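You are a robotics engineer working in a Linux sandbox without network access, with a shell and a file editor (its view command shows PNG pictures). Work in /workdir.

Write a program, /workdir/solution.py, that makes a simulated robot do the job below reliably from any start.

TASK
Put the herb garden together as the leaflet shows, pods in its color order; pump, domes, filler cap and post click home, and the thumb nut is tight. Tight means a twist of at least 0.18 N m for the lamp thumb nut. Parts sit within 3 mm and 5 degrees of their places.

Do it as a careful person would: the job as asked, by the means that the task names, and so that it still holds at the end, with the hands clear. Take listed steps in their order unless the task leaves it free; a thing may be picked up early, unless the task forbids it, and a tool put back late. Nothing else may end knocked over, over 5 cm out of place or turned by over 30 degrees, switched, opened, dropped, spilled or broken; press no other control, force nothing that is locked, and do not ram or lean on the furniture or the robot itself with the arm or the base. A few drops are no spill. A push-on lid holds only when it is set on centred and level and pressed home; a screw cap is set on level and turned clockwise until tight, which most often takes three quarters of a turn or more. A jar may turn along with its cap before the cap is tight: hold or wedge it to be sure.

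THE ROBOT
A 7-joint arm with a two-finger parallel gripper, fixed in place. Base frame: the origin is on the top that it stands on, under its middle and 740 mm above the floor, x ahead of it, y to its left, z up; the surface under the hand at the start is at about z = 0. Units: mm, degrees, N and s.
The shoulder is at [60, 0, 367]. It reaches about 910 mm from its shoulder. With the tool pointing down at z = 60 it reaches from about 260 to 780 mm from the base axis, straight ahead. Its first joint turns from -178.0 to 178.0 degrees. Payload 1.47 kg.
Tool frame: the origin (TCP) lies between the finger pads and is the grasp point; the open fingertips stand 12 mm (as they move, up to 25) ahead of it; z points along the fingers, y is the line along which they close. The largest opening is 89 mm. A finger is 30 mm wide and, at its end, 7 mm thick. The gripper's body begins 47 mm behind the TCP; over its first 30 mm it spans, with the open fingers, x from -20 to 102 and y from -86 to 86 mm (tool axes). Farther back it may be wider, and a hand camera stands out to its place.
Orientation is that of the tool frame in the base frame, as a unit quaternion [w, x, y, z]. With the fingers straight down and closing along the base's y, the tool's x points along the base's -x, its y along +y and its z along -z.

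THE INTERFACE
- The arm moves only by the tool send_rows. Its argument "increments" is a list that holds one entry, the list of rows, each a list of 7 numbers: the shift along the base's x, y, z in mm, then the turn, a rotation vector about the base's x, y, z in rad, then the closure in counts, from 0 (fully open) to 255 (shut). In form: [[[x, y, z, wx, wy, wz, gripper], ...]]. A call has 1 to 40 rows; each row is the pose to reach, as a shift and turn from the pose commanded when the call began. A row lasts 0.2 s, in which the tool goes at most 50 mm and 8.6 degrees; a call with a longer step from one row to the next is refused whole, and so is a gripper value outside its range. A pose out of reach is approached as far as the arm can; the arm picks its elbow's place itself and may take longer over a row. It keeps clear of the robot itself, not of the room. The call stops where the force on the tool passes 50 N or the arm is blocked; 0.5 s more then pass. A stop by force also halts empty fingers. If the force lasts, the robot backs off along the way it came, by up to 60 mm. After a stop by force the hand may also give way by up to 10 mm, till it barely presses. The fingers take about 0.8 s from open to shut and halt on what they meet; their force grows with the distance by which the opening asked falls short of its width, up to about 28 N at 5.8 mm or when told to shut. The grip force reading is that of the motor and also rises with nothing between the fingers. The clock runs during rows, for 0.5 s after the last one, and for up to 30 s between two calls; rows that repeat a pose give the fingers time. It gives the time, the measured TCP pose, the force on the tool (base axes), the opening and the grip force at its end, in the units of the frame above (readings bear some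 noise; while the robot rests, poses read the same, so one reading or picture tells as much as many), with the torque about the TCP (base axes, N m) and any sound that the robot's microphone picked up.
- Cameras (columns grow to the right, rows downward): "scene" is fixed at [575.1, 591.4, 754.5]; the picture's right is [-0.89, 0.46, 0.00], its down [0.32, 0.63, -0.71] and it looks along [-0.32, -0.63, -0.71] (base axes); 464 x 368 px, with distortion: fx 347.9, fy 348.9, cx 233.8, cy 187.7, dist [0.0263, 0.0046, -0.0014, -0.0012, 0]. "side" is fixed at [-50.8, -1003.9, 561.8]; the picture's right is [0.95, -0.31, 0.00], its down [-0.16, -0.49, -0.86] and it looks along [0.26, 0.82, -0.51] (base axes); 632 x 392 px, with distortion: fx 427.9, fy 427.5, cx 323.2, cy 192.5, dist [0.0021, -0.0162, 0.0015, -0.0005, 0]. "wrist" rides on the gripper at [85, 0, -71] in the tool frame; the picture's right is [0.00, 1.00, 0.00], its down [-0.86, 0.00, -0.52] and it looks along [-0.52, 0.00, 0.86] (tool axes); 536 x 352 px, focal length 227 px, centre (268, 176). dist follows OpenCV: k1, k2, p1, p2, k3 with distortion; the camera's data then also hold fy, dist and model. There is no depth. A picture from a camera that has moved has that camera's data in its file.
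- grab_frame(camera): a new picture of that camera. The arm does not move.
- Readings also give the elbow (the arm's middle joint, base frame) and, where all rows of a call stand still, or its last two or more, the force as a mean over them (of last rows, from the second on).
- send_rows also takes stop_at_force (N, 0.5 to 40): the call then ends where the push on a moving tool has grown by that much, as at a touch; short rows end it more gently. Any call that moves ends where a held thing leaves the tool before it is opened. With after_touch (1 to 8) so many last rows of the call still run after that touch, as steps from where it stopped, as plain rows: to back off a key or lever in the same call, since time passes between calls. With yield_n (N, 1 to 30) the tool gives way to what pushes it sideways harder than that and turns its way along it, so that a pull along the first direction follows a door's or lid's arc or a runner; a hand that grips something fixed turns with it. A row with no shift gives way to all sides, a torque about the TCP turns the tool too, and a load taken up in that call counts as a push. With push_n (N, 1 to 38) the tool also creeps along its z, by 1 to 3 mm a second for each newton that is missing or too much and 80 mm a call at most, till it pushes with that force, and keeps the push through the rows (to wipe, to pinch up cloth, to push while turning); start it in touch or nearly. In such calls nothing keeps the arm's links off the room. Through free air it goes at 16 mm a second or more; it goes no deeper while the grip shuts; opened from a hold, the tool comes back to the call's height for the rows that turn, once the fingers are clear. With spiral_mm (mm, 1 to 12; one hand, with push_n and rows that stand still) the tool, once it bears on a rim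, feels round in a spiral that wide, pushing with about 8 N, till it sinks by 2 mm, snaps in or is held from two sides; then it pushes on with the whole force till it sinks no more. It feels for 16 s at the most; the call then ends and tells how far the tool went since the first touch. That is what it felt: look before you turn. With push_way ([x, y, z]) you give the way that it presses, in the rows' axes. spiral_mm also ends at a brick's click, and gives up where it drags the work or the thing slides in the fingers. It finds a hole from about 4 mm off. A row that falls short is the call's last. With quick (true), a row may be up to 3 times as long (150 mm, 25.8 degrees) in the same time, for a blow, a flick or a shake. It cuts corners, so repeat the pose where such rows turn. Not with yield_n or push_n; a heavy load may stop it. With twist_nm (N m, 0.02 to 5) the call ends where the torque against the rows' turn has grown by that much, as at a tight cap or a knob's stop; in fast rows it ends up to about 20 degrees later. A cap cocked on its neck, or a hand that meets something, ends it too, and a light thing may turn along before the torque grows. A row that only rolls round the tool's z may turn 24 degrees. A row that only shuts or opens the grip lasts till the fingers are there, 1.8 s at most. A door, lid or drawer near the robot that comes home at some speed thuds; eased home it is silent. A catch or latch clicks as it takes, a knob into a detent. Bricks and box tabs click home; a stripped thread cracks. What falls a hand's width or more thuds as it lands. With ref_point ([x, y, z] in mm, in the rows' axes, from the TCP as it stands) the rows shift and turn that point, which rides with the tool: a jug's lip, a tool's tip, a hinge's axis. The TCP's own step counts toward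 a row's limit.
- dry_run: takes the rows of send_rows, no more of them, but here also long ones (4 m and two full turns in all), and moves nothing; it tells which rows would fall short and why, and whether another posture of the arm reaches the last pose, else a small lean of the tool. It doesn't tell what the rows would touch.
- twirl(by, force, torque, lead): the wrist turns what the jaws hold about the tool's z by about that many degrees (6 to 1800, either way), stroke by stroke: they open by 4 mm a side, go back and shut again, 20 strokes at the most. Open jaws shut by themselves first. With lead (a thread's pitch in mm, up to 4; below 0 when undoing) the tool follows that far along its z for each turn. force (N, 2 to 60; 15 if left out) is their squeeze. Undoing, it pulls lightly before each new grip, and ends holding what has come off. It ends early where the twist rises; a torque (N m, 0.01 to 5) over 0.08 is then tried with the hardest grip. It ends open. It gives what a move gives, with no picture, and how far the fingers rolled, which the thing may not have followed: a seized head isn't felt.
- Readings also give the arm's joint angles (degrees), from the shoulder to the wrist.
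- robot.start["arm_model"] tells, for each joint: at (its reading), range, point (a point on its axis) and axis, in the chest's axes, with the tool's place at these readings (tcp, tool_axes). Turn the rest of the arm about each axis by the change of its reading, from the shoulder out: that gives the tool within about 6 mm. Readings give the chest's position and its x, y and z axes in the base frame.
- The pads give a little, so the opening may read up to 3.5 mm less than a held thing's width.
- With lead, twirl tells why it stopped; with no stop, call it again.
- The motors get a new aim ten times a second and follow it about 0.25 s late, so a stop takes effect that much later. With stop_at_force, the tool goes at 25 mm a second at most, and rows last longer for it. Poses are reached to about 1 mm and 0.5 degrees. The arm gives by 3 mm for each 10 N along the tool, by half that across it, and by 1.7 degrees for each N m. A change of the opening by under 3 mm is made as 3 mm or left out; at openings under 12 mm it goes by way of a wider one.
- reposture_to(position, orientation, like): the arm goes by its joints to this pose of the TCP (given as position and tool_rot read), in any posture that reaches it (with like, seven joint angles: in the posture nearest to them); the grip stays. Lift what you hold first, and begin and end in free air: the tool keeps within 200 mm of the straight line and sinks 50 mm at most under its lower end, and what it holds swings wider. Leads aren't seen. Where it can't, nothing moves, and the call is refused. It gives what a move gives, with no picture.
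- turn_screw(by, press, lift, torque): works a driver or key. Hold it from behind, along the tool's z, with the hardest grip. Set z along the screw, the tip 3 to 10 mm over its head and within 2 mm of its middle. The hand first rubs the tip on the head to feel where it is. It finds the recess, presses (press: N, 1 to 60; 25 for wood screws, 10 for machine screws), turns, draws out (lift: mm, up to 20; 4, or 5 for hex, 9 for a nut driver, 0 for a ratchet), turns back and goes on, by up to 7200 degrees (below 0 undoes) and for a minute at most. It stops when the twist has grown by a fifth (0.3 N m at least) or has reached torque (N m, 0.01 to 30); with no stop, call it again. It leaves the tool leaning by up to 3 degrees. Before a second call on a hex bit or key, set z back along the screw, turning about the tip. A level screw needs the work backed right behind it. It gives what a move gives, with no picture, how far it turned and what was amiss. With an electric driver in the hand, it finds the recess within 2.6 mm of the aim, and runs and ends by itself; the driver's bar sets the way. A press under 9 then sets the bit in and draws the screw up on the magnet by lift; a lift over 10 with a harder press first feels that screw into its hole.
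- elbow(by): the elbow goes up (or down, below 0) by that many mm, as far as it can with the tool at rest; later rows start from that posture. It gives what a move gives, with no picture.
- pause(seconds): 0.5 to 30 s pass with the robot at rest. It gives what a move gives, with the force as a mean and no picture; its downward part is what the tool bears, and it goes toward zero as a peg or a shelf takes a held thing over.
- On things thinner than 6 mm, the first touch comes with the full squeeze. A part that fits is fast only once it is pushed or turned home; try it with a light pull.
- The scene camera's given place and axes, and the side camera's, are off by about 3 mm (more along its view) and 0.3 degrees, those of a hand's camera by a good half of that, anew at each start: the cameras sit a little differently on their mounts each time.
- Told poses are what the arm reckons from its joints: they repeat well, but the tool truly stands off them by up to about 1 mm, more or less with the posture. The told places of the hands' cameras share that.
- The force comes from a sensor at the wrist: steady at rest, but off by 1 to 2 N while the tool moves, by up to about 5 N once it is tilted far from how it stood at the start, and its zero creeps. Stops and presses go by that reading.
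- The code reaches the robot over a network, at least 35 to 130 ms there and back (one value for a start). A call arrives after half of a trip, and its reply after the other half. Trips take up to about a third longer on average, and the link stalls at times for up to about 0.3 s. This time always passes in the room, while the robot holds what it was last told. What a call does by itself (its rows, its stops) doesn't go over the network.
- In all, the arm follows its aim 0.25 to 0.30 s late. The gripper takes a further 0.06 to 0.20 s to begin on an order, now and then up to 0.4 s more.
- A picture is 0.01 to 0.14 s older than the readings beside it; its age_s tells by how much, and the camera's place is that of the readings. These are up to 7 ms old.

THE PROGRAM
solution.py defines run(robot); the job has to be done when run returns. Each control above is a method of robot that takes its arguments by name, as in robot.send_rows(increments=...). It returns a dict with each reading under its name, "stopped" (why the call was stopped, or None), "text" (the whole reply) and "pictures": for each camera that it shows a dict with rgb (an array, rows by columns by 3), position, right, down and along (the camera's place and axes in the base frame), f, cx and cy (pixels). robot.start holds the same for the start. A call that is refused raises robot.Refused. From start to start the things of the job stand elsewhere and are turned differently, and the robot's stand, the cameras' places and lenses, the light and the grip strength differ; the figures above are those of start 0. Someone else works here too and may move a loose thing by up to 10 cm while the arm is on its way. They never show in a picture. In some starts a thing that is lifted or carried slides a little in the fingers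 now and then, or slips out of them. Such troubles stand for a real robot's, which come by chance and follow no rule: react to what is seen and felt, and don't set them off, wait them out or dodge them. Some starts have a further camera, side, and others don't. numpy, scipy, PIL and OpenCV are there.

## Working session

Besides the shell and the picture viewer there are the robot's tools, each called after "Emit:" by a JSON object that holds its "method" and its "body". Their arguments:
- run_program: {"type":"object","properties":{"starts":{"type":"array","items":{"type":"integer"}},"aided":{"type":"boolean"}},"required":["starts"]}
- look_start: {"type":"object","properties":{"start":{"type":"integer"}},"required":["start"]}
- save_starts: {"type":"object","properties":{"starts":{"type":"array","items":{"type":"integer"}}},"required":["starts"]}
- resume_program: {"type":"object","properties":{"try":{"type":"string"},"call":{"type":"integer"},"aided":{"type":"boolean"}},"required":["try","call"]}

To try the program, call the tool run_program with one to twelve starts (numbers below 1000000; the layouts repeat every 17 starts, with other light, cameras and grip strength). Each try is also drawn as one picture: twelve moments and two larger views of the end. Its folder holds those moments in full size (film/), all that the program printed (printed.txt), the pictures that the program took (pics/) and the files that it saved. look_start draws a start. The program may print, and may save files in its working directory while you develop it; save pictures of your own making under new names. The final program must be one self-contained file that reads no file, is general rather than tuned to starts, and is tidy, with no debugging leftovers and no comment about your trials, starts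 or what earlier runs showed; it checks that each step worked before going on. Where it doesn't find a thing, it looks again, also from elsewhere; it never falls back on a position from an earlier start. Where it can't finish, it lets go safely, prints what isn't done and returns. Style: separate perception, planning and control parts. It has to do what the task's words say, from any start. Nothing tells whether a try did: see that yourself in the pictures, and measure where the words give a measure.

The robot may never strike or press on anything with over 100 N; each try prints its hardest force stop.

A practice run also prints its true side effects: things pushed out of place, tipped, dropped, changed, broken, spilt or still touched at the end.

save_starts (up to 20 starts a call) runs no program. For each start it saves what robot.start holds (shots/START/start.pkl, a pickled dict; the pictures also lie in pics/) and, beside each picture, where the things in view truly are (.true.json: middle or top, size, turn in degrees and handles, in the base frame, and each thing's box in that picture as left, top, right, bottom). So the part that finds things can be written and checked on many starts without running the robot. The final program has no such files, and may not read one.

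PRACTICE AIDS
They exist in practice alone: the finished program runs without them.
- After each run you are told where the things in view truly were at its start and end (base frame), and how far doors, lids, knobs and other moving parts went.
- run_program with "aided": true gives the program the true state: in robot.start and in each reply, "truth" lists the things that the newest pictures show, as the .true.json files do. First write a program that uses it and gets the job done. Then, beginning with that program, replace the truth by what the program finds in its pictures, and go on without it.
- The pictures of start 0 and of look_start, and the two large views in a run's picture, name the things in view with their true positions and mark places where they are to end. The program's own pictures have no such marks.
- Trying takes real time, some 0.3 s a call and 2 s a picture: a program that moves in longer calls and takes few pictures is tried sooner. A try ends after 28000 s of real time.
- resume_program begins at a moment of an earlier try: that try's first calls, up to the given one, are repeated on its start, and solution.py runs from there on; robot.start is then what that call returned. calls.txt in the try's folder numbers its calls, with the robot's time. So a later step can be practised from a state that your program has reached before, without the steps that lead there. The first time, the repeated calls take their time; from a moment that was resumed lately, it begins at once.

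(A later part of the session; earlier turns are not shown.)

```bash
cd /workdir && cat src/c_perc.py
```

```text
# =============================================================================
# 2. Perception
# =============================================================================

# Each paint's range of hue (None: neutral), saturation and brightness.
PAINTS = {
    "white": (None, (-1, 0.17), (0.36, 2)),
    "grey": (None, (-1, 0.19), (0.11, 0.58)),
    "dark": (None, (-1, 0.24), (0.05, 0.42)),
    "black": (None, (-1, 0.42), (-1, 0.21)),
    "metal": (None, (-1, 0.28), (0.15, 2)),
    "brown": (None, (-1, 2), (-1, 0.27)),
    "hole": (None, (-1, 2), (-1, 0.3)),
    "wood": ((24, 43), (0.3, 0.78), (0.1, 2)),
    "lit wood": ((24, 43), (0.3, 0.72), (0.2, 2)),
    "shade": (None, (-1, 0.24), (0.27, 2)),
    "sky": ((160, 228), (0.05, 0.42), (0.36, 2)),
    "blue": ((205, 240), (0.45, 2), (0.12, 2)),
    "teal": ((155, 196), (0.3, 2), (0.12, 2)),
    "green": ((95, 148), (0.33, 2), (0.15, 2)),
    "purple": ((252, 310), (0.27, 2), (0.15, 2)),
    "yellow": ((43, 66), (0.58, 2), (0.25, 2)),
    "red": ((-14, 14), (0.42, 2), (0.2, 2)),
    "orange": ((14, 31), (0.63, 2), (0.25, 2)),
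}
IN_SHADE = {"white": "shade"}       # what a paint may look like where little light falls
WOOD_TINT, WOOD_LEVEL = np.array([1.29, 1.0, 0.64]), 0.45   # the paints hold for wood of this colour


def within(values, low, high, softness):
    """1 well inside a range, 0 well outside of it."""
    return np.clip(np.minimum(values - low, high - values) / (2 * softness) + 0.5, 0, 1)


def paint_map(rgb, paint):
    """How well each pixel of a picture (values 0 to 1) fits a paint."""
    if paint == "print":    # white with fine lines all over it
        paper = paint_map(rgb, "white")
        lines = cv2.morphologyEx(rgb[..., 1], cv2.MORPH_BLACKHAT, np.ones((5, 5), np.uint8)) > 0.06
        inked = cv2.GaussianBlur(np.float32(lines) * cv2.dilate(paper, np.ones((5, 5), np.uint8)), (0, 0), 14)
        return np.minimum(inked / 0.05, 1) * np.minimum(2 * cv2.GaussianBlur(paper, (0, 0), 4), 1)
    hue, saturation, value = cv2.split(cv2.cvtColor(rgb, cv2.COLOR_RGB2HSV))
    saturation = saturation * value / (value + 0.03)
    hues, saturations, values = PAINTS[paint]
    if hues is None:    # shade is bluish, so a cool tint counts for less
        fit, saturation = 1.0, saturation * (1 - 0.55 * within(hue, 150, 260, 15))
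    else:
        half = (hues[1] - hues[0]) / 2
        fit = within(wrap(hue - hues[0] - half), -half, half, 3)
    return fit * within(saturation, *saturations, 0.04) * within(value, *values, 0.04)


class Mount:
    """What is learnt about the hand camera: how it sits against what it is told to, and its colour balance."""

    def __init__(self):
        self.error = np.zeros(6)
        self.balance = np.ones(3, np.float32)

    def balance_on_wood(self, pictures):
        """Evens out colour cast and exposure, by the wooden top that fills much of the pictures."""
        pixels = np.vstack([np.asarray(picture["rgb"], np.float32)[::4, ::4].reshape(-1, 3) for picture in pictures])
        hue, saturation, value = cv2.cvtColor(pixels[None], cv2.COLOR_RGB2HSV)[0].T
        wood = pixels[(hue > 15) & (hue < 50) & (saturation > 0.35) & (value > 50)]
        if len(wood) > 500:
            unclipped = wood[wood[:, 0] <= max(245, np.percentile(wood[:, 0], 20))]
            cast = np.clip(WOOD_TINT / np.median(unclipped / unclipped[:, 1:2], axis=0), 0.8, 1.25)
            self.balance = np.float32(cast * np.clip(255 * WOOD_LEVEL / np.median(wood[:, 1]), 0.6, 1.6))


class View:
    """One picture of the hand camera, with the gripper as it stood."""

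    def __init__(self, picture, tool, opening, mount):
        axes = np.c_[picture["right"], picture["down"], picture["along"]]
        self.told = pose(picture["position"], Rotation.from_matrix(axes).as_matrix())
        self.focal, self.centre = picture["f"], np.array([picture["cx"], picture["cy"]]) - 0.5
        self.rgb = np.minimum(np.asarray(picture["rgb"], np.float32) / 255 * mount.balance, 1)
        self.clipped = np.asarray(picture["rgb"])[..., 0] > 245
        self.lab = cv2.GaussianBlur(cv2.cvtColor(self.rgb, cv2.COLOR_RGB2Lab), (0, 0), 0.6)
        self.size = np.array(self.rgb.shape[1::-1])
        self.tool, self.mount = tool, mount
        self.gripper = Thing(gripper_kind(round(opening)), tool)
        self.framed = np.zeros(self.rgb.shape[:2], bool)
        self.framed[2:-16, 2:-2] = True
        self.open = self.framed & ~self._covered()
        self.maps = {}

    @property
    def camera(self):
        return self.told @ nudge(self.mount.error)

    @property
    def eye(self):
        return self.camera[:3, 3]

    def from_tool(self):
        """The same view with the tool's frame in place of the base frame."""
        own = copy.copy(self)
        own.told, own.tool, own.gripper = inverse(self.tool) @ self.told, np.eye(4), Thing(self.gripper.kind, np.eye(4))
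        return own

    def _covered(self):
        """Mask of the pixels that show the gripper."""
        width, height = self.size
        columns, rows = np.meshgrid(np.arange(0, width, 2) + 0.5, np.arange(0, height, 2) + 0.5)
        rays = np.c_[(np.c_[columns.ravel(), rows.ravel()] - self.centre) / self.focal, np.ones(rows.size)]
        back = inverse(self.tool) @ self.camera
        covered = self.gripper.kind.shape.hides(carry(back, 400 * rays), carry(back, 25 * rays), 1.0)
        return cv2.resize(covered.reshape(rows.shape).astype(np.uint8), (width, height), None, 0, 0, 0).astype(bool)

    def project(self, points):
        camera = self.camera
        local = (np.asarray(points) - camera[:3, 3]) @ camera[:3, :3]
        return self.focal * local[..., :2] / np.maximum(local[..., 2:], 1e-3) + self.centre

    def index(self, points):
        """Row and column of the pixels that show the points; those outside fall on the masked border."""
        pixels = np.clip(self.project(points) + 0.5, 0, self.size - 1).astype(np.int32)
        return pixels[..., 1], pixels[..., 0]

    def shows(self, points):
        return self.open[self.index(points)]

    def fit_of(self, paints):
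        """How well each pixel fits any of the paints; 0 where the gripper is. Where its red has reached the sensor's
        limit, it may truly be redder."""
        if paints not in self.maps:
            if len(self.maps) > 5:
                self.maps.clear()
            versions = [self.rgb]
            if self.clipped.any():
                versions.append(np.where(self.clipped[..., None], self.rgb * np.float32([1.22, 1, 1]), self.rgb))
            self.maps[paints] = np.max([paint_map(rgb, p) for rgb in versions for p in paints], axis=0) * self.open
        return self.maps[paints]

    def sample(self, image, pixels):
        pixels = pixels.astype(np.float32)
        return cv2.remap(image, pixels[..., 0], pixels[..., 1], cv2.INTER_CUBIC, borderMode=cv2.BORDER_REPLICATE)


# ---- Measuring a pose by edges ----------------------------------------------

def hidden_by(things, target, points, eye):
    """Which of the points on a target some of the things hide from the eye."""
    hidden = np.zeros(len(points), bool)
    way = target.middle - eye
    for thing in things:
        nearest = eye + np.clip((thing.middle - eye) @ way / (way @ way), 0, 1) * way
        if np.linalg.norm(thing.middle - nearest) < thing.kind.radius + target.kind.radius:
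            hidden |= thing.hides(points, eye, -0.3 if thing is target else 0.3)
    return hidden


class Edges:
    """A thing's edge points as one view should show them, and the picture's edges near each."""

    def __init__(self, view, thing, others, on_gripper=False):
        camera = view.camera
        eye = camera[:3, 3]
        points, tangents = thing.kind.shape.outline(carry(inverse(thing.pose), eye))
        points, tangents = carry(thing.pose, points), tangents @ thing.pose[:3, :3].T
        depth = (points - eye) @ camera[:3, 2]
        along = view.project(points + tangents) - view.project(points)
        keep = (depth > 30) & (np.linalg.norm(along, axis=1) * depth > 0.25 * view.focal)
        keep &= view.framed[view.index(points)]
        if not on_gripper:
            behind = keep & ~view.shows(points)
            keep[behind] = (depth[behind] < 135) & ~view.gripper.hides(points[behind], eye, -1.5)
        keep[keep] = ~hidden_by([thing, *(other for other in others if other is not thing)], thing, points[keep], eye)
        self.view, self.points, self.tangents = view, points[keep], tangents[keep]
        self.pixels, self.along = view.project(self.points), unit(along[keep])
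        self.normals = np.c_[-self.along[:, 1], self.along[:, 0]]
        local = np.c_[view.focal * self.normals, -(self.normals * (self.pixels - view.centre)).sum(axis=1)]
        self.slopes = (local / depth[keep, None]) @ camera[:3, :3].T

    def gains(self, frame):
        """Pixels that each point moves across its edge for each mm and degree along and about a frame's axes."""
        moments = np.cross(self.points - frame[:3, 3], self.slopes)
        return np.c_[self.slopes @ frame[:3, :3], np.radians(moments @ frame[:3, :3])]

    def marks(self, reach):
        """Offsets (pixels) and strengths (0 to 1) of the picture's edges across each point."""
        steps = np.arange(-reach - 1, reach + 1.1, 0.5)
        if not len(self.points):
            return np.zeros((2, 0, len(steps) - 4))
        line = self.pixels[:, None] + steps[:, None] * self.normals[:, None]
        left, middle, right = (self.view.sample(self.view.lab, line + s * self.along[:, None]) for s in (-1, 0, 1))
        mean = (left + middle + right) / 3
        across = np.linalg.norm(mean[:, 2:] - mean[:, :-2], axis=2)
        along = np.linalg.norm(right - left, axis=2)[:, 2:-2] / 2
        before, here, after = across[:, :-2], across[:, 1:-1] + 1e-6, across[:, 2:]
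        offsets = steps[2:-2] + 0.25 * np.clip((after - before) / np.maximum(2 * here - before - after, 1e-6), -1, 1)
        strongest = cv2.dilate(here, np.ones((1, 11), np.uint8))
        strength = here ** 2 / (here ** 2 + 2.0 ** 2) * np.clip(1 - (along / here) ** 2, 0, 1)
        strength *= np.minimum(2.5 * here / strongest, 1) ** 2
        return offsets, strength * ((here >= after) & (here > before))


def nearest_marks(edges, width):
    """Offset and weight of the picture's edge that each point belongs to."""
    offsets, strengths = (np.vstack(part) for part in zip(*(e.marks(3) for e in edges)))
    weights = strengths * np.exp(-0.5 * (offsets / width) ** 2)
    best = np.arange(len(weights)), weights.argmax(axis=1)
    return offsets[best], weights[best]


def best_shift(edges, frame, doubt):
    """Tries a grid of motions within the doubt; gives the one that lies best on edges and the grid's steps."""
    gains = np.vstack([e.gains(frame) for e in edges])
    gain = np.sqrt((gains ** 2).mean(axis=0)) * 1.5
    counts = np.minimum(np.floor(gain * doubt / 0.8), 8).astype(int)
    counts[np.argsort(gain * doubt)[:3]] = 0
    steps = doubt / np.maximum(counts, 1)
    grid = np.array(list(itertools.product(*(np.arange(-n, n + 1) for n in counts)))) * steps
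    moves = grid @ gains.T
    reach = int(min(np.abs(moves).max() + 2, 40))
    width = max(0.7, 0.5 * (gain * steps * (counts > 0)).max())
    strengths = np.vstack([e.marks(reach)[1] for e in edges])
    spread = np.zeros_like(strengths)
    for shift in range(-int(5 * width), int(5 * width) + 1):
        spread = np.maximum(spread, np.roll(strengths, shift, axis=1) * np.exp(-0.5 * (shift / 2 / width) ** 2))
    columns = np.clip(np.round(2 * (moves + reach)), 0, spread.shape[1] - 1).astype(int)
    scores = spread[np.arange(len(gains)), columns].mean(axis=1)
    scores -= 0.02 * ((grid / np.maximum(doubt, 1e-9)) ** 2).sum(axis=1)
    return grid[scores.argmax()], np.where(counts > 0, steps, doubt), width


class Fit:
    """How a model lies on the pictures: the share of its edge points that met an edge, and their number."""

    def __init__(self, support=0.0, count=0):
        self.support, self.count = support, count


def align(things, views, others, frame, doubt):
    """Moves a rigid group of things onto the pictures' edges.

    doubt tells how far (mm, degrees) the group may be off along and about the frame's axes.
    """
    doubt, moved = np.array(doubt, float), np.zeros(6)
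    starts = [thing.pose for thing in things]

    def edges_after(motion):
        for thing, start in zip(things, starts):
            thing.pose = frame @ nudge(motion) @ inverse(frame) @ start
        return [Edges(view, thing, [*things, *others]) for view in views for thing in things]

    left, width = doubt, np.inf
    for _ in range(3):
        edges = edges_after(moved)
        if sum(len(e.points) for e in edges) < 8:
            return Fit()
        if width > 0.7:
            shift, left, width = best_shift(edges, frame @ pose(moved[:3]), left)
            moved = moved + shift
    stiffness = np.diag((0.6 / np.maximum(doubt, 1e-4)) ** 2)
    for width in (1.2, 0.8, 0.6):
        edges = edges_after(moved)
        if sum(len(e.points) for e in edges) < 8:
            return Fit()
        gains = np.vstack([e.gains(frame @ pose(moved[:3])) for e in edges])
        offsets, weights = nearest_marks(edges, width)
        normal = gains.T @ (gains * weights[:, None]) + stiffness
        moved = moved + np.linalg.solve(normal, gains.T @ (weights * offsets) - stiffness @ moved)
    edges_after(moved)
    return Fit(weights.mean(), len(weights))


def likeness_of(thing, view, others):
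    """A kind that has a thing's edges exactly where a view shows them, in the tool's frame. The edges that
    other things hide stay as they are modelled."""
    edges, shape = Edges(view, thing, []), Shape().box(0, 0, 0, 0)
    offsets, weights = nearest_marks([edges], 1.0)
    hidden = hidden_by(others, thing, edges.points, view.eye)
    points = edges.points + edges.slopes * (offsets * ~hidden / (edges.slopes ** 2).sum(axis=1))[:, None]
    keep = hidden | (weights > 0.25)
    shape.edge(carry(inverse(view.tool), points[keep]), edges.tangents[keep] @ view.tool[:3, :3])
    return Kind(thing.kind.name, shape)


def level_frame(thing):
    return pose(thing.middle)


def level_doubt(thing, shift, degrees):
    """Doubt about a thing that rests on something level; a standing round one has no turn to find."""
    spins = thing.kind.period == 0 and abs(thing.pose[2, 2]) > 0.9
    return shift, shift, 0, 0, 0, 0 if spins else degrees


def near_match(edges, width):
    return edges, *nearest_marks([edges], width)


def far_match(view, thing, others):
    """A thing's edges in a view, and the offsets and weights of the picture's edges, which may lie far from them."""
    seen, others = Thing(thing.kind, thing.pose), [other for other in others if other is not thing]
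    fit = align([seen], [view], others, level_frame(seen), level_doubt(seen, 12, 2))
    edges, offsets, weights = near_match(Edges(view, seen, others), 0.8)
    moves = edges.points - carry(thing.pose @ inverse(seen.pose), edges.points)
    return edges, offsets + (moves * edges.slopes).sum(axis=1), weights * (fit.support > 0.6 and fit.count > 45)


def calibrate(mount, things, views, others):
    """Finds the camera's mounting error from the open fingers and from things that many views show."""
    prior = np.r_[0.2 / np.array([2, 2, 2.5, 0.25, 0.25, 0.25]), np.full(3 * len(things), 0.02)]
    for width, finger_width in ((None, 0), (None, 0), (1.5, 0), (1, 0), (0.7, 0), (0.7, 2), (0.6, 1.2), (0.6, 0.6)):
        sights = [(near_match(Edges(view, thing, others), width) if width else far_match(view, thing, others), number)
                  for number, thing in enumerate(things) for view in views]
        if finger_width:
            sights += [(near_match(Edges(view, Thing(OPEN_FINGERS, view.tool), [], True), finger_width), None)
                       for view in views[::2]]
        normal, pull = np.diag(prior ** 2), -prior ** 2 * np.r_[mount.error, np.zeros(3 * len(things))]
        for (edges, offsets, weights), number in sights:
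            gains = np.zeros((len(edges.points), len(prior)))
            gains[:, :6] = -edges.gains(edges.view.camera)
            if number is not None:
                gains[:, 6 + 3 * number:9 + 3 * number] = edges.gains(level_frame(things[number]))[:, (0, 1, 5)]
            normal, pull = normal + gains.T @ (gains * weights[:, None]), pull + gains.T @ (weights * offsets)
        step = np.linalg.solve(normal, pull)
        mount.error = mount.error + step[:6]
        for thing, (x, y, yaw) in zip(things, step[6:].reshape(-1, 3)):
            frame = level_frame(thing)
            thing.pose = frame @ upright(x, y, 0, yaw) @ inverse(frame) @ thing.pose


# ---- Finding things by their paint ------------------------------------------

def painted_part(kind):
    """The kind without its unpainted solids, and without those that mirror the table while it stands."""
    shape = Shape()
    shape.boxes = [box for box in kind.shape.boxes if box[-1] not in (None, "metal")]
    shape.cones = [cone for cone in kind.shape.cones if cone[-1]]
    return Kind(kind.name, shape)


class Template:
    """A kind in its stance over the origin: spots that show its paints, and spots round it that don't."""

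    def __init__(self, kind):
        painted, rest, rng = painted_part(kind), kind.stance, np.random.default_rng(0)
        middle = carry(rest, painted.middle)
        self.kind, self.rest = kind, shifted(rest, (-middle[0], -middle[1], 0))
        self.middle, self.radius = np.array([0, 0, middle[2]]), painted.radius
        self.period = kind.period if abs(rest[2, 2]) > 0.99 else 360
        thing = Thing(painted, self.rest)
        points, paints = painted.shape.skin(np.clip(self.radius / 16, 2.5, 9))
        keep = np.ones(len(points), bool)
        for x, y, radius, _ in kind.shape.bores:
            keep &= np.hypot(points[:, 0] - x, points[:, 1] - y) > radius + 2
        points, paints = carry(self.rest, points[keep]), paints[keep]
        nudges = 1.2 * np.array([(1, 0, 0), (-1, 0, 0), (0, 1, 0), (0, -1, 0)])
        on_top = ~thing.hides(points, 1e5 * UP) & np.all([self._over(thing, points + n) for n in nudges], axis=0)

        def some(spots, count):
            return spots[rng.permutation(len(spots))[:count]]

        tops = [paint for paint in sorted(set(paints[on_top])) if (paints[on_top] == paint).sum() > 1]
        self.paints = tuple(sorted(set(paints)))
        self.groups = [((paint,), some(points[on_top & (paints == paint)], 30), 0.55 / len(tops)) for paint in tops]
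        self.groups.append((self.paints, some(self.middle + 0.9 * (points - self.middle), 40), 0.45))
        margin = max(9, self.radius / 8)
        around = points[rng.integers(len(points), size=3000)] + rng.uniform(-margin, margin, (3000, 3)) * (1, 1, 0)
        around = around[(thing.distance(around) > 0.4 * margin) & ~self._over(thing, around)]
        slants = [turn("z", heading) @ (250, 0, 500) for heading in range(0, 360, 45)]
        backed = np.sum([thing.hides(around - slant, around + slant) for slant in slants], axis=0)
        around = around[backed <= np.median(backed)]
        self.groups.append((tuple(tops), some(around, 50), -0.6))
        if kind.shape.bores:
            mouths = carry(self.rest, [(x, y, z) for x, y, _, z in kind.shape.bores])
            rims = [(x, y, z) + (radius + 3) * turn("z", heading)[:, 0]
                    for x, y, radius, z in kind.shape.bores for heading in range(0, 360, 60)]
            self.groups += [(tuple(tops), mouths, -0.25), (tuple(tops), carry(self.rest, rims), 0.25)]
        self.width = float(np.ptp(points[:, :2], axis=0).min())

    @staticmethod
    def _over(thing, points):
        """Which points lie over or under the thing."""
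        return thing.hides(points * (1, 1, 0) - 5 * UP, 1e5 * UP, 0.0)

    def pose_at(self, place, yaw):
        return pose(place, turn("z", yaw)) @ self.rest

    def sights(self, places, views, others):
        """For each view: the places at which it may show the thing, and how much it counts there."""
        result, middles = [], places + self.middle
        for view in views:
            eye = view.eye
            if self.radius > 60:
                near = unit(middles - eye) @ view.camera[:3, 2] > 0.5
            else:
                near = view.shows(middles)
                for thing in others:
                    near[near] = ~thing.hides(middles[near], eye)
            if near.any():
                result.append((view, near, (300 / np.linalg.norm(middles[near] - eye, axis=1)) ** 3))
        return result

    def match(self, places, yaw, sights, groups=None):
        """How well the views' colours fit the thing at each of the places; about 0.8 for a true one."""
        score = np.zeros(len(places))
        for paints, spots, share in groups or self.groups:
            fitting, shown = np.full(len(places), 0.005 if share < 0 else 0.0), np.full(len(places), 0.01)
            for view, near, weight in sights:
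                index = view.index(places[near, None] + spots @ turn("z", yaw).T)
                fitting[near] += weight * view.fit_of(paints)[index].mean(axis=1)
                shown[near] += weight * view.open[index].mean(axis=1)
            score += share * fitting / shown
        return score

    def proposals(self, views, others, places, step, count):
        """The best matches among a grid of places, as (match, pose)."""
        core = self.middle + 0.2 * self.width * np.array([(1, 0, 0), (-1, 0, 0), (0, 1, 0), (0, -1, 0), (0, 0, 0)])
        places = places[self.match(places, 0, self.sights(places, views, []), [(self.paints, core, 1.0)]) > 0.25]
        sights = self.sights(places, views, others)
        turn_step = float(np.clip(np.degrees(1.6 * step / self.radius), 6, 20))
        yaws = np.arange(0, self.period or 1, turn_step)
        matches = np.array([self.match(places, yaw, sights) for yaw in yaws])
        found = []
        while matches.size and len(found) < count and matches.max() > 0.2:
            row, column = np.unravel_index(matches.argmax(), matches.shape)
            found.append(self._sharpen(places[column], yaws[row], step, turn_step, views, others))
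            close = np.linalg.norm(places - places[column], axis=1) < 0.6 * self.width
            matches[np.ix_(np.abs(wrap(yaws - yaws[row], self.period or 360)) < 40, close)] = 0
        return found

    def _sharpen(self, place, yaw, step, turn_step, views, others):
        shifts = np.linspace(-step, step, 5)
        places = place + np.array([(x, y, 0) for x in shifts for y in shifts])
        sights = self.sights(places, views, others)
        yaws = yaw + np.linspace(-turn_step, turn_step, 5) if self.period else [0.0]
        matches = np.array([self.match(places, one, sights) for one in yaws])
        row, column = np.unravel_index(matches.argmax(), matches.shape)
        return matches.max(), self.pose_at(places[column], yaws[row])


@functools.lru_cache(maxsize=None)
def template_of(kind):
    return Template(kind)


class Sighting:
    """A thing that the pictures may show, and how good the evidence is."""

    def __init__(self, thing, match, fit):
        self.thing, self.match, self.fit = thing, match, fit
        self.score = match + fit.support


def grid_of(centre, radius, step):
    """Level grid of places round a centre."""
    line = span(-radius, radius, step)
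    grid = np.stack(np.meshgrid(line, line, [0.0]), axis=-1).reshape(-1, 3)
    return centre + grid[np.hypot(grid[:, 0], grid[:, 1]) <= radius]


def views_of(thing, views):
    return [view for view in views if view.shows(carry(thing.pose, thing.kind.skin[::7])).any()]


def search(template, views, scene, count):
    """Sightings of a kind that stands on the table as the kit is laid out, best first."""
    step, others = float(np.clip(template.width / 8, 3.5, 16)), scene.blinds
    places = scene.vacant(grid_of(np.zeros(3), 1000, step))
    sightings = []
    for match, frame in template.proposals(views, others, places, step, count):
        thing = Thing(template.kind, frame)
        doubt = level_doubt(thing, max(1.5 * step, template.radius / 5), 8)
        fit = align([thing], views_of(thing, views), others, level_frame(thing), doubt)
        sightings.append(Sighting(thing, match, fit))
    return sorted(sightings, key=lambda sighting: -sighting.score)
```

```bash
cd /workdir && cat src/g_job.py
```

```text
# =============================================================================
# 5. The job
# =============================================================================

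TOUCH = 5.0                 # N, the push that counts as a touch
FULL_PUSH = 40.0            # N, more than any part needs to click
PUSH_IN_GRIP = {DOME: 8.0, PUMP: 22.0, CAP: 22.0, POST: 22.0}   # N, what the grip passes on without sliding
DOME_SQUEEZE = 5.0          # by how much the jaws shut on a dome, which must not be squeezed hard
PROUD = 4.0                 # a part that stands higher than this above its seat sits badly
NUT_TWIST, NUT_LEAD = 0.27, 1.25
ASLANT = (10, 0, -10, LOOK_DOWN, 25)    # the tilts, best first, from which it shows how a part lies
INSERTIONS = 2              # how often a part is offered to its seat in one grip

# A spiral would swing these parts in the fingers, or drag the garden along; they peck for their holes, so finely (mm).
PECK_PITCH = {GAUGE: 1.0, POST: 1.0, LAMP: 0.9, NUT: 0.7}
PECKS, GOLDEN_ANGLE = 48, 137.5

# Levels above which the hand travels: over anything at all, and over the small loose parts wherever they may be.
OVER_ALL, OVER_PARTS = Thing(TABLE, upright(0, 0, 268)), Thing(TABLE, upright(0, 0, 66))

INNER_RING = survey_ring(390, 450, np.linspace(-115, 85, 9), 90)
OUTER_RINGS = (survey_ring(600, 410, np.linspace(-100, 100, 11), -90),
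               survey_ring(330, 420, np.linspace(-100, 100, 8), -90),
               survey_ring(560, 410, np.linspace(-110, 110, 11), 90))


class Job:
    """The arm, what it knows of the table, and what it holds."""

    def __init__(self, robot):
        self.arm, self.scene, self.load, self.steps = Arm(robot), None, None, []
        self.aim = None         # the tool pose that the hand last made for
        self.lost_at = None     # where to look first for a part that has gone missing

    def attempt(self, name, action, tries):
        """Does an action, and after each trouble anew; tells whether it came through."""
        for _ in range(tries):
            self.aim = None
            try:
                action()
                return True
            except Trouble as trouble:
                print(f"{name}: {trouble}")
                if self.aim is not None and not isinstance(trouble, Dropped):
                    self.scene.shunned.append(self.aim)
        return False

    # ---- Getting about ----

    @property
    def hand(self):
        return Hand(self.load.grip.width, self.load.kind, self.load.in_hand) if self.load else Hand(self.arm.opening)

    def travel(self, goal, level=OVER_PARTS):
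        """Goes through free air to a pose; from a posture that has no way there, the arm is eased first."""
        arm, things = self.arm, [*(self.scene.things if self.scene else [Thing(STAND, np.eye(4))]), level]
        stations = route(arm.joints, goal, self.hand, things)
        if stations is None and np.isfinite(strain_at(goal, arm.opening, things)):
            self.rise_to(HIGH_UP)
            arm.follow(way_to_ease(arm.joints, self.hand, things))
            stations = route(arm.joints, goal, self.hand, things)
        if stations is None:
            raise Trouble("there is no free way")
        for joints in stations:
            arm.swing(joints)

    def approach(self, stop):
        """Travels to where the way in to a stop begins."""
        self.aim = stop.tool
        self.travel(stop.way_in[-1])

    def leave(self, corners, planned_start):
        """Follows a way out that was planned from a pose close to the tool's."""
        error = inverse(planned_start) @ self.arm.tool
        tools = [tool @ error for tool in (planned_start, *corners)]
        if not self.arm.follow([tool for a, b in zip(tools, tools[1:]) for tool in between(a, b, 14, 4)]):
            raise Trouble(f"the way out was blocked ({self.arm.stopped})")

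    def get_clear(self):
        """Brings the hand from wherever it is into free air."""
        arm = self.arm
        if self.hand.gaps(arm.tool, [*self.scene.things, OVER_PARTS], 25).min() < (20 if self.load else 6):
            if not self.load:
                arm.set_jaws(min(arm.opening + 8, FULL_OPENING))
            arm.shift(8 * UP)
            corners = way_out(arm.tool, LIFT, self.hand, self.scene.things) or [raised(arm.tool, LIFT)]
            self.leave(corners, arm.tool)

    def rise_to(self, height):
        """Goes straight up to a height, or as far as the arm can."""
        if self.arm.tool[2, 3] < height:
            self.arm.follow(between(self.arm.tool, raised(self.arm.tool, height - self.arm.tool[2, 3]), 30))

    # ---- Looking ----

    def tour(self, ring):
        """Pictures from those poses of a ring that can be reached over the table, beginning at its nearer end."""
        scene, pictures = self.scene, []
        if scene:
            ring = [tool for tool in ring if scene.on_table(tool[None, :3, 3], 110)[0]]
        blind = not scene or scene.lacking(TALL)
        self.arm.set_jaws(FULL_OPENING)
        for tool in ring[::-1] if ring and apart(ring[-1], self.arm.tool) < apart(ring[0], self.arm.tool) else ring:
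            try:
                self.rise_to(HIGH_UP if blind else 150)
                self.travel(tool, OVER_ALL if blind else OVER_PARTS)
                pictures.append(self.arm.picture())
            except Trouble as trouble:
                print(f"a view is left out: {trouble}")
        return pictures

    def views_from(self, ring):
        return [View(*picture, self.arm.mount) for picture in self.tour(ring)]

    def views_at(self, point, distance, count, tilts=(LOOK_DOWN, 0, -35), subject=()):
        """Views of a point from up to so many different sides."""
        views, yaws = [], list(range(0, 360, 30))
        self.arm.set_jaws(FULL_OPENING)
        while len(views) < count:
            tool = plan_view(point, distance, [*self.scene.things, OVER_PARTS], yaws, tilts, subject)
            if tool is None:
                break
            yaws = [yaw for yaw in yaws if abs(wrap(yaw - yaw_of(tool) - 180)) > 70]
            try:
                self.travel(tool)
                views.append(self.arm.look())
            except Trouble as trouble:
                print(f"a view is left out: {trouble}")
                self.get_clear()
        return views

    def survey(self):
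        """Finds the table, the kit and the leaflet, and reads the pods' order."""
        self.scene, mount = None, self.arm.mount
        pictures = self.tour(INNER_RING)
        if not pictures:
            raise Trouble("the arm cannot look over the table")
        mount.balance_on_wood([picture for picture, _, _ in pictures])
        views = [View(*picture, mount) for picture in pictures]
        outline = table_outline(views)
        if outline is None:
            raise Trouble("the table cannot be made out")
        scene = self.scene = Scene(outline)
        for ring in OUTER_RINGS:
            views += self.views_from(ring)
            read_table(scene, views, mount)
            if not scene.lacking():
                break
        if scene.lacking(TALL):
            raise Trouble(f"the {scene.lacking(TALL)[0].name} cannot be found")
        leaflet = scene.first(LEAFLET)
        order = read_order(views, leaflet)
        if order is None:
            panel = carry(leaflet.pose, LEAFLET_PODS.mean(axis=0))
            order = read_order(self.views_at(panel, 200, 3, (20, 0, 35, LOOK_DOWN), [leaflet]), leaflet)
        if order is None:
            raise Trouble("the pods' order cannot be read from the leaflet")
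        self.steps = leaflet_steps(scene.first(TANK), order)

    def forget(self, part):
        self.scene.loose.remove(part)
        self.lost_at = part.middle

    def pick_out(self, kind, views, centre=(0, 0, 0), radius=1000.0):
        """Adds a part to the scene if the views seem to show it, and views from close by bear that out."""
        scene = self.scene
        if kind in IN_HOLDER and scene.all_of(HOLDER):
            look_in_holder(scene, views)
        if kind is POST and scene.lacking([POST]):
            find_standing_post(scene, views, centre, radius)
        for guess in Seeker(scene, kind, views).sightings(centre, radius, 5)[:3] if scene.lacking([kind]) else ():
            if guess.score > 0.55 and scene.lacking([kind]):
                scene.loose.append(guess.thing)
                close_by = self.views_at(guess.thing.middle, 150 + kind.radius, 3, ASLANT, [guess.thing])
                scene.loose.remove(guess.thing)
                sightings = Seeker(scene, kind, close_by + views).sightings(guess.thing.middle, kind.radius + 20, 2)
                if sightings and sightings[0].score > 0.8:
                    scene.add(right_way_round(scene, sightings[0].thing, close_by))

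    def look_for(self, kind):
        """Looks for a part that the scene lacks: where it was lost, then over the whole table. Gives what is found."""
        scene, centre, views, known = self.scene, self.lost_at, [], list(self.scene.loose)
        self.lost_at = None
        if centre is not None:
            views = self.views_at(np.r_[centre[:2], 30], 350, 3, (-5, LOOK_DOWN, 10, -35))
            if scene.built[0].distance(np.array([[*centre[:2], 40]]))[0] < 70:
                locate_garden(scene, scene.built[0].middle, views)
            self.pick_out(kind, views, centre, 300)
        for ring in (INNER_RING, *OUTER_RINGS):
            if scene.lacking([kind]):
                views = views[-12:] + self.views_from(ring)
                self.pick_out(kind, views)
        return [part for part in scene.loose if part.kind is kind and part not in known]

    # ---- Taking a part ----

    def measure(self, part):
        """Measures a loose part from where the hand is; gives how far that has moved it."""
        sighting, before = sight_again(self.scene, part, [self.arm.look()]), part.middle
        if not present(sighting, 0.45):
            raise Trouble("the part is not where it was")
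        part.pose = sighting.thing.pose
        return np.linalg.norm(part.middle - before)

    def take(self, transfer, by_feel=False):
        """Takes a part as planned and lifts it. If that fails, the part is looked for anew."""
        arm, part, grip, stop = self.arm, transfer.part, transfer.grip, transfer.pick
        unplace = inverse(part.pose)
        arm.set_jaws(grip.wide)
        self.approach(stop)
        try:
            doubtful = not by_feel and (self.measure(part) > 3 or len(stop.way_in) > 1)
            for corner in stop.way_in[::-1]:
                arm.glide(part.pose @ unplace @ corner, 10)
            if doubtful:
                self.measure(part)
                arm.glide(part.pose @ unplace @ stop.way_in[0], 10)
            if not arm.feel(part.pose @ unplace @ stop.tool, TOUCH):
                raise Trouble("the fingers met something on their way to the part")
            arm.settle(part.pose @ unplace @ stop.tool)
            arm.grasp(grip, grip.width - DOME_SQUEEZE if part.kind is DOME else 0.0)
        finally:
            self.forget(part)
        self.load = Load(Thing(part.kind, part.pose @ stop.spin), grip, arm.look(), self.scene.blinds)
        self.lost_at = None
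        self.leave(stop.way_out, stop.tool)

    def fetch(self, step):
        """Gets a part for a step into the hand, in a grip with which it can be fitted."""
        scene, first_choice = self.scene, []
        if self.lost_at is not None or not scene.loose_of(step.kind):
            first_choice = self.look_for(step.kind)
        for _ in range(4):
            transfer = plan_step(scene, step, first_choice) or plan_step(scene, step, scene.loose_of(step.kind))
            if transfer is None:
                for part in scene.loose_of(step.kind):
                    self.forget(part)
                raise Trouble("no part for it can be found and reached")
            self.take(transfer)
            if transfer.target.is_seat:
                return
            first_choice = [self.set_down(transfer.target)]
            if transfer.grip.least < transfer.grip.width:
                self.forget(first_choice[0])
                first_choice = self.look_for(step.kind)
        raise Trouble("the part cannot be got into the right grip")

    # ---- Setting a part down ----

    def hover(self, target):
        """Carries the part over a target and sees, against two backgrounds, how it sits in the fingers.
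        Gives the stop there and the views."""
        arm, stop = self.arm, plan_put(self.scene, self.load.kind, self.load.grip, target)
        if stop is None:
            self.load.attempts = INSERTIONS
            raise Trouble("the part cannot be set down in this grip")
        self.approach(stop)
        views = [arm.look()]
        self.rise_to(arm.tool[2, 3] + 30)
        views.append(arm.look())
        self.load.follow(views)
        return stop, views

    def let_go(self):
        self.arm.set_jaws(self.load.grip.loose)
        self.load = None

    def set_down(self, target):
        """Sets the part down at a target that is not its seat, and gives it as it stands there."""
        arm, part = self.arm, Thing(self.load.kind, target.pose)
        stop, _ = self.hover(target)
        goal = target.pose @ stop.spin @ inverse(self.load.in_hand)
        arm.glide(raised(goal, target.hover), 14)
        if arm.feel(raised(goal, 20), TOUCH):
            arm.feel(raised(goal, -8), 3, 2)
        if arm.above(goal) > 12 * (1 + self.load.refusals):
            self.load.refusals += 1
            raise Trouble("the part meets something on its way down")
        self.let_go()
        self.scene.loose.append(part)
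        self.leave(stop.way_out, stop.tool)
        return part

    def put_aside(self):
        """Sets the part down wherever there is room. How it has come to rest will be looked at anew; only the post,
        which is tall and hard to see, stays in the scene."""
        target = plan_aside(self.scene, self.load.thing(self.arm.tool), self.load.grip, self.load.origin)
        if target is None:
            self.load.attempts = 0
            raise Trouble("there is no room to set the part down")
        part = self.set_down(target)
        if part.kind is not POST:
            self.forget(part)

    # ---- Fitting a part ----

    def lower(self, step, goal):
        """Lowers the part toward its seat until it touches; gives how far it stands above the seat then."""
        arm = self.arm
        if arm.feel(raised(goal, step.entry + 4), TOUCH):
            arm.settle(raised(goal, step.entry + 4))
            arm.feel(raised(goal, -3), TOUCH, 3)
        return arm.above(goal)

    def lay_in(self, step, goal):
        """Lays the deck in the tank; while its lip meets the rim, it is tried a little to each side."""
        for offset in 1.7 * self.load.attempts * np.array([(0, 0), (-1, 0), (1, 0), (0, -1), (0, 1)]):
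            height = self.lower(step, shifted(goal, step.target.pose[:3, :2] @ offset))
            if height < step.rim:
                return
            self.arm.shift(10 * UP)
            if height > step.entry + 3:
                break
        raise Trouble("the deck does not go into the tank")

    def peck(self, step, goal):
        """Tries a part at places ever further round the one where it has missed its hole."""
        arm, clear = self.arm, max(self.arm.above(goal), step.entry) + 3.5
        for number in range(1, PECKS):
            aim = shifted(goal, PECK_PITCH[step.kind] * np.sqrt(number) * turn("z", GOLDEN_ANGLE * number)[:, 0])
            arm.follow([raised(arm.tool, clear - arm.above(goal)), raised(aim, clear)])
            arm.feel(raised(aim, -3), TOUCH, 2.5)
            if arm.above(goal) < step.rim:
                return

    def push_in(self, step, goal):
        """Brings the part into its hole and down to its seat, as firmly as the grip allows."""
        arm, unladen = self.arm, self.arm.force
        if self.lower(step, goal) > step.rim and not arm.clicked:
            if step.kind in PECK_PITCH:
                self.peck(step, goal)
            else:
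                arm.feel_round(unladen)
        if 6 < arm.above(goal) < step.rim and not arm.clicked:
            arm.feel(raised(arm.tool, -arm.above(goal)), 2 * TOUCH, 3)
        if arm.above(goal) < step.rim and (step.kind in CLICKING or arm.above(goal) > 1.5):
            arm.bear_down(PUSH_IN_GRIP.get(step.kind, 2 * TOUCH), arm.above(goal) + 1.5, unladen)
        step.fast = step.kind in CLICKING and arm.clicked
        if arm.above(goal) > min(step.rim + 1, 8) and not step.fast:
            raise Trouble(f"the part stops {arm.above(goal):.0f} mm above its seat")

    def set_on_stud(self, step, goal):
        """Sets the nut on the post's stud. Only once it has sunk over the tip will it stay when the jaws open."""
        if self.lower(step, goal) > step.rim:
            self.peck(step, goal)
        if self.arm.above(goal) > step.rim:
            raise Trouble("the nut does not go onto the stud")
        self.arm.lean_on(4)

    def insert(self, step):
        """Carries the part over its seat, measures both, and lets it go in the seat."""
        arm, scene, load = self.arm, self.scene, self.load
        load.attempts += 1
        stop, views = self.hover(step.target)
        doubt = 0.5 if step.kind is DECK else 2.0       # the deck hides most of the tank
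        held = [load.thing(view.tool) for view in views]
        if not measure_garden(scene, step.base.part, step.target.pose[:3, 3], views, held, doubt):
            self.rise_to(arm.tool[2, 3] + 120)
            if not find_again(scene, scene.built, [arm.look()], [load.thing(arm.tool)]):
                load.attempts = INSERTIONS
            raise Trouble("the garden is not where it was")
        goal = step.target.pose @ stop.spin @ inverse(load.in_hand)
        arm.glide(raised(goal, step.hover), 10)
        arm.sounds.clear()
        if step.kind is NUT:
            self.set_on_stud(step, goal)
            self.load = None
            self.build_in(step)
            self.turn_nut(step)
        else:
            (self.lay_in if step.kind is DECK else self.push_in)(step, goal)
            self.let_go()
            self.build_in(step)
        self.leave(stop.way_out, stop.tool)

    def build_in(self, step):
        step.part = Thing(step.kind, step.target.pose)
        self.scene.built.append(step.part)

    def unseat(self, step):
        """Notes that a step's part is not in its seat after all."""
        self.scene.built.remove(step.part)
        self.lost_at, step.part, step.proud, step.fast = step.part.middle, None, None, False

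    def check(self, step):
        """Makes sure by pictures, from other sides too if need be, that the part is in its seat."""
        if not (seated(self.scene, step.part, [self.arm.look()])
                or seated(self.scene, step.part, self.views_at(step.part.middle, 240, 2))):
            step.proud = PROUD / 2
            raise Trouble("the part is not seen in its seat")

    def measure_tank(self):
        """Measures the tank, which the pump's push may have shoved, before the deck comes to hide it."""
        self.rise_to(170)
        locate_garden(self.scene, self.scene.built[0].middle, [self.arm.look()])

    def retrieve(self, step):
        """Takes a part that sits badly off its seat again."""
        part = Thing(step.kind, raised(step.target.pose, step.proud))
        self.unseat(step)
        transfer = to_seat(self.scene, part, step, np.inf)
        if transfer:
            self.scene.loose.append(part)
            self.take(transfer, by_feel=True)
            self.load.attempts = INSERTIONS

    # ---- Making a part fast ----

    def touch_top(self, step, force=0.0):
        """Sets the fingertips on a part in its seat and, unless it sits badly, presses with a force.
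        Gives how far the part stands above its seat at the end."""
        arm, stop = self.arm, plan_touch(self.scene, step)
        if stop is None:
            raise Trouble("the part's top cannot be reached")
        self.approach(stop)
        arm.set_jaws(CROWNS[step.kind][0])
        arm.glide(raised(stop.tool, 22), 10)
        unladen = arm.force
        arm.sounds.clear()
        missing = arm.feel(raised(stop.tool, -5), TOUCH, 3)
        if force and not missing and arm.above(stop.tool) < PROUD:
            arm.bear_down(force, PROUD + 2, unladen)
        height = arm.above(stop.tool)
        step.fast = step.fast or (step.kind in CLICKING and arm.clicked)
        if missing:
            self.unseat(step)
        self.leave(stop.way_in, stop.tool)
        if missing:
            raise Trouble("the part is not in its seat")
        return height

    def press(self, step):
        """Presses a part home: it has to click, or else bear the full push right down in its seat."""
        height = self.touch_top(step, FULL_PUSH)
        if not step.fast and height > 0:
            step.proud = height
            raise Trouble(f"the part does not click and stands {height:.1f} mm above its seat")

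    def turn_nut(self, step):
        """Turns the nut between the jaws until it is tight or the arm has wound itself up, and lets it go."""
        arm, posture = self.arm, self.arm.joints
        for _ in range(4):
            step.fast = arm.twirl(720, NUT_TWIST, NUT_LEAD)
            if arm.stopped or arm.opening < 25 or np.abs(arm.joints - posture)[:6].max() > 30:
                break
        arm.set_jaws(50)

    def tighten(self, step):
        """Goes on with the nut until it is tight and all the way down; one that has jammed higher up comes off."""
        arm, grip = self.arm, min(grips_of(NUT, (0,)), key=lambda grip: grip.drawback)
        for _ in range(4):
            height = self.touch_top(step)
            if step.fast and height < 2.5:
                return
            stop = plan_pick(self.scene.without(step.part), Thing(NUT, raised(step.target.pose, max(height, 0))), grip)
            if stop is None:
                break
            arm.set_jaws(grip.wide)
            self.approach(stop)
            if not arm.feel(stop.tool, TOUCH):
                break
            if step.fast:
                arm.twirl(-1080, 2 * NUT_TWIST, -NUT_LEAD)
                arm.set_jaws(grip.wide)
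                step.proud = step.entry
                raise Trouble("the nut has jammed on its way down")
            self.turn_nut(step)
            self.leave(stop.way_in, stop.tool)
        raise Trouble("the nut is not tight yet")

    # ---- A step as a whole ----

    def advance(self, step):
        """Does what is left of a step, from whatever state a trouble has left."""
        if self.load and self.arm.held_width is None:
            fallen, self.load = self.load.thing(self.arm.tool), None
            self.lost_at = fallen.middle
            if apart(fallen.pose, step.target.pose) < 20:
                self.build_in(step)
        self.get_clear()
        if step.proud is not None:
            self.retrieve(step)
        if self.load and self.load.attempts >= INSERTIONS:
            self.put_aside()
            middle = self.scene.built[0].middle
            locate_garden(self.scene, middle, self.views_at(middle, 380, 2))
        if step.part is None:
            if not self.load:
                self.fetch(step)
            self.insert(step)
        if step.kind is NUT:
            self.tighten(step)
        elif not step.fast:
            self.check(step)
            if step.kind in CLICKING:
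                self.press(step)
        if step.kind is PUMP:
            self.measure_tank()
        step.done = True

    def stand_down(self):
        """Sets down what the hand holds and brings the hand clear."""
        if self.arm.held_width is None:
            self.load = None
        self.get_clear()
        if self.load:
            self.put_aside()

    def give_up_load(self):
        """Lowers what the hand still holds onto whatever is under it, and lets it go there."""
        if self.load and self.arm.held_width is not None:
            self.arm.feel(raised(self.arm.tool, -self.arm.tool[2, 3]), TOUCH)
            self.let_go()
            self.rise_to(HIGH_UP)

    def withdraw(self):
        """Takes the hand well away from the work."""
        corners = way_out(self.arm.tool, LIFT, self.hand, self.scene.things)
        if corners:
            self.leave(corners, self.arm.tool)


def run(robot):
    """Surveys the table and takes the leaflet's steps in their order, up to one that cannot be done."""
    job = Job(robot)
    if not job.attempt("survey", job.survey, 3):
        print("Not done: nothing is put together.")
        return
    for step in job.steps:
        if not job.attempt(step.name, functools.partial(job.advance, step), 12):
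            if not job.attempt("standing down", job.stand_down, 3):
                job.attempt("letting go", job.give_up_load, 2)
            break
    job.attempt("withdrawing", job.withdraw, 1)
    undone = ", ".join(step.name for step in job.steps if not step.done)
    print(f"Not done: {undone}." if undone else "The herb garden is put together.")
```

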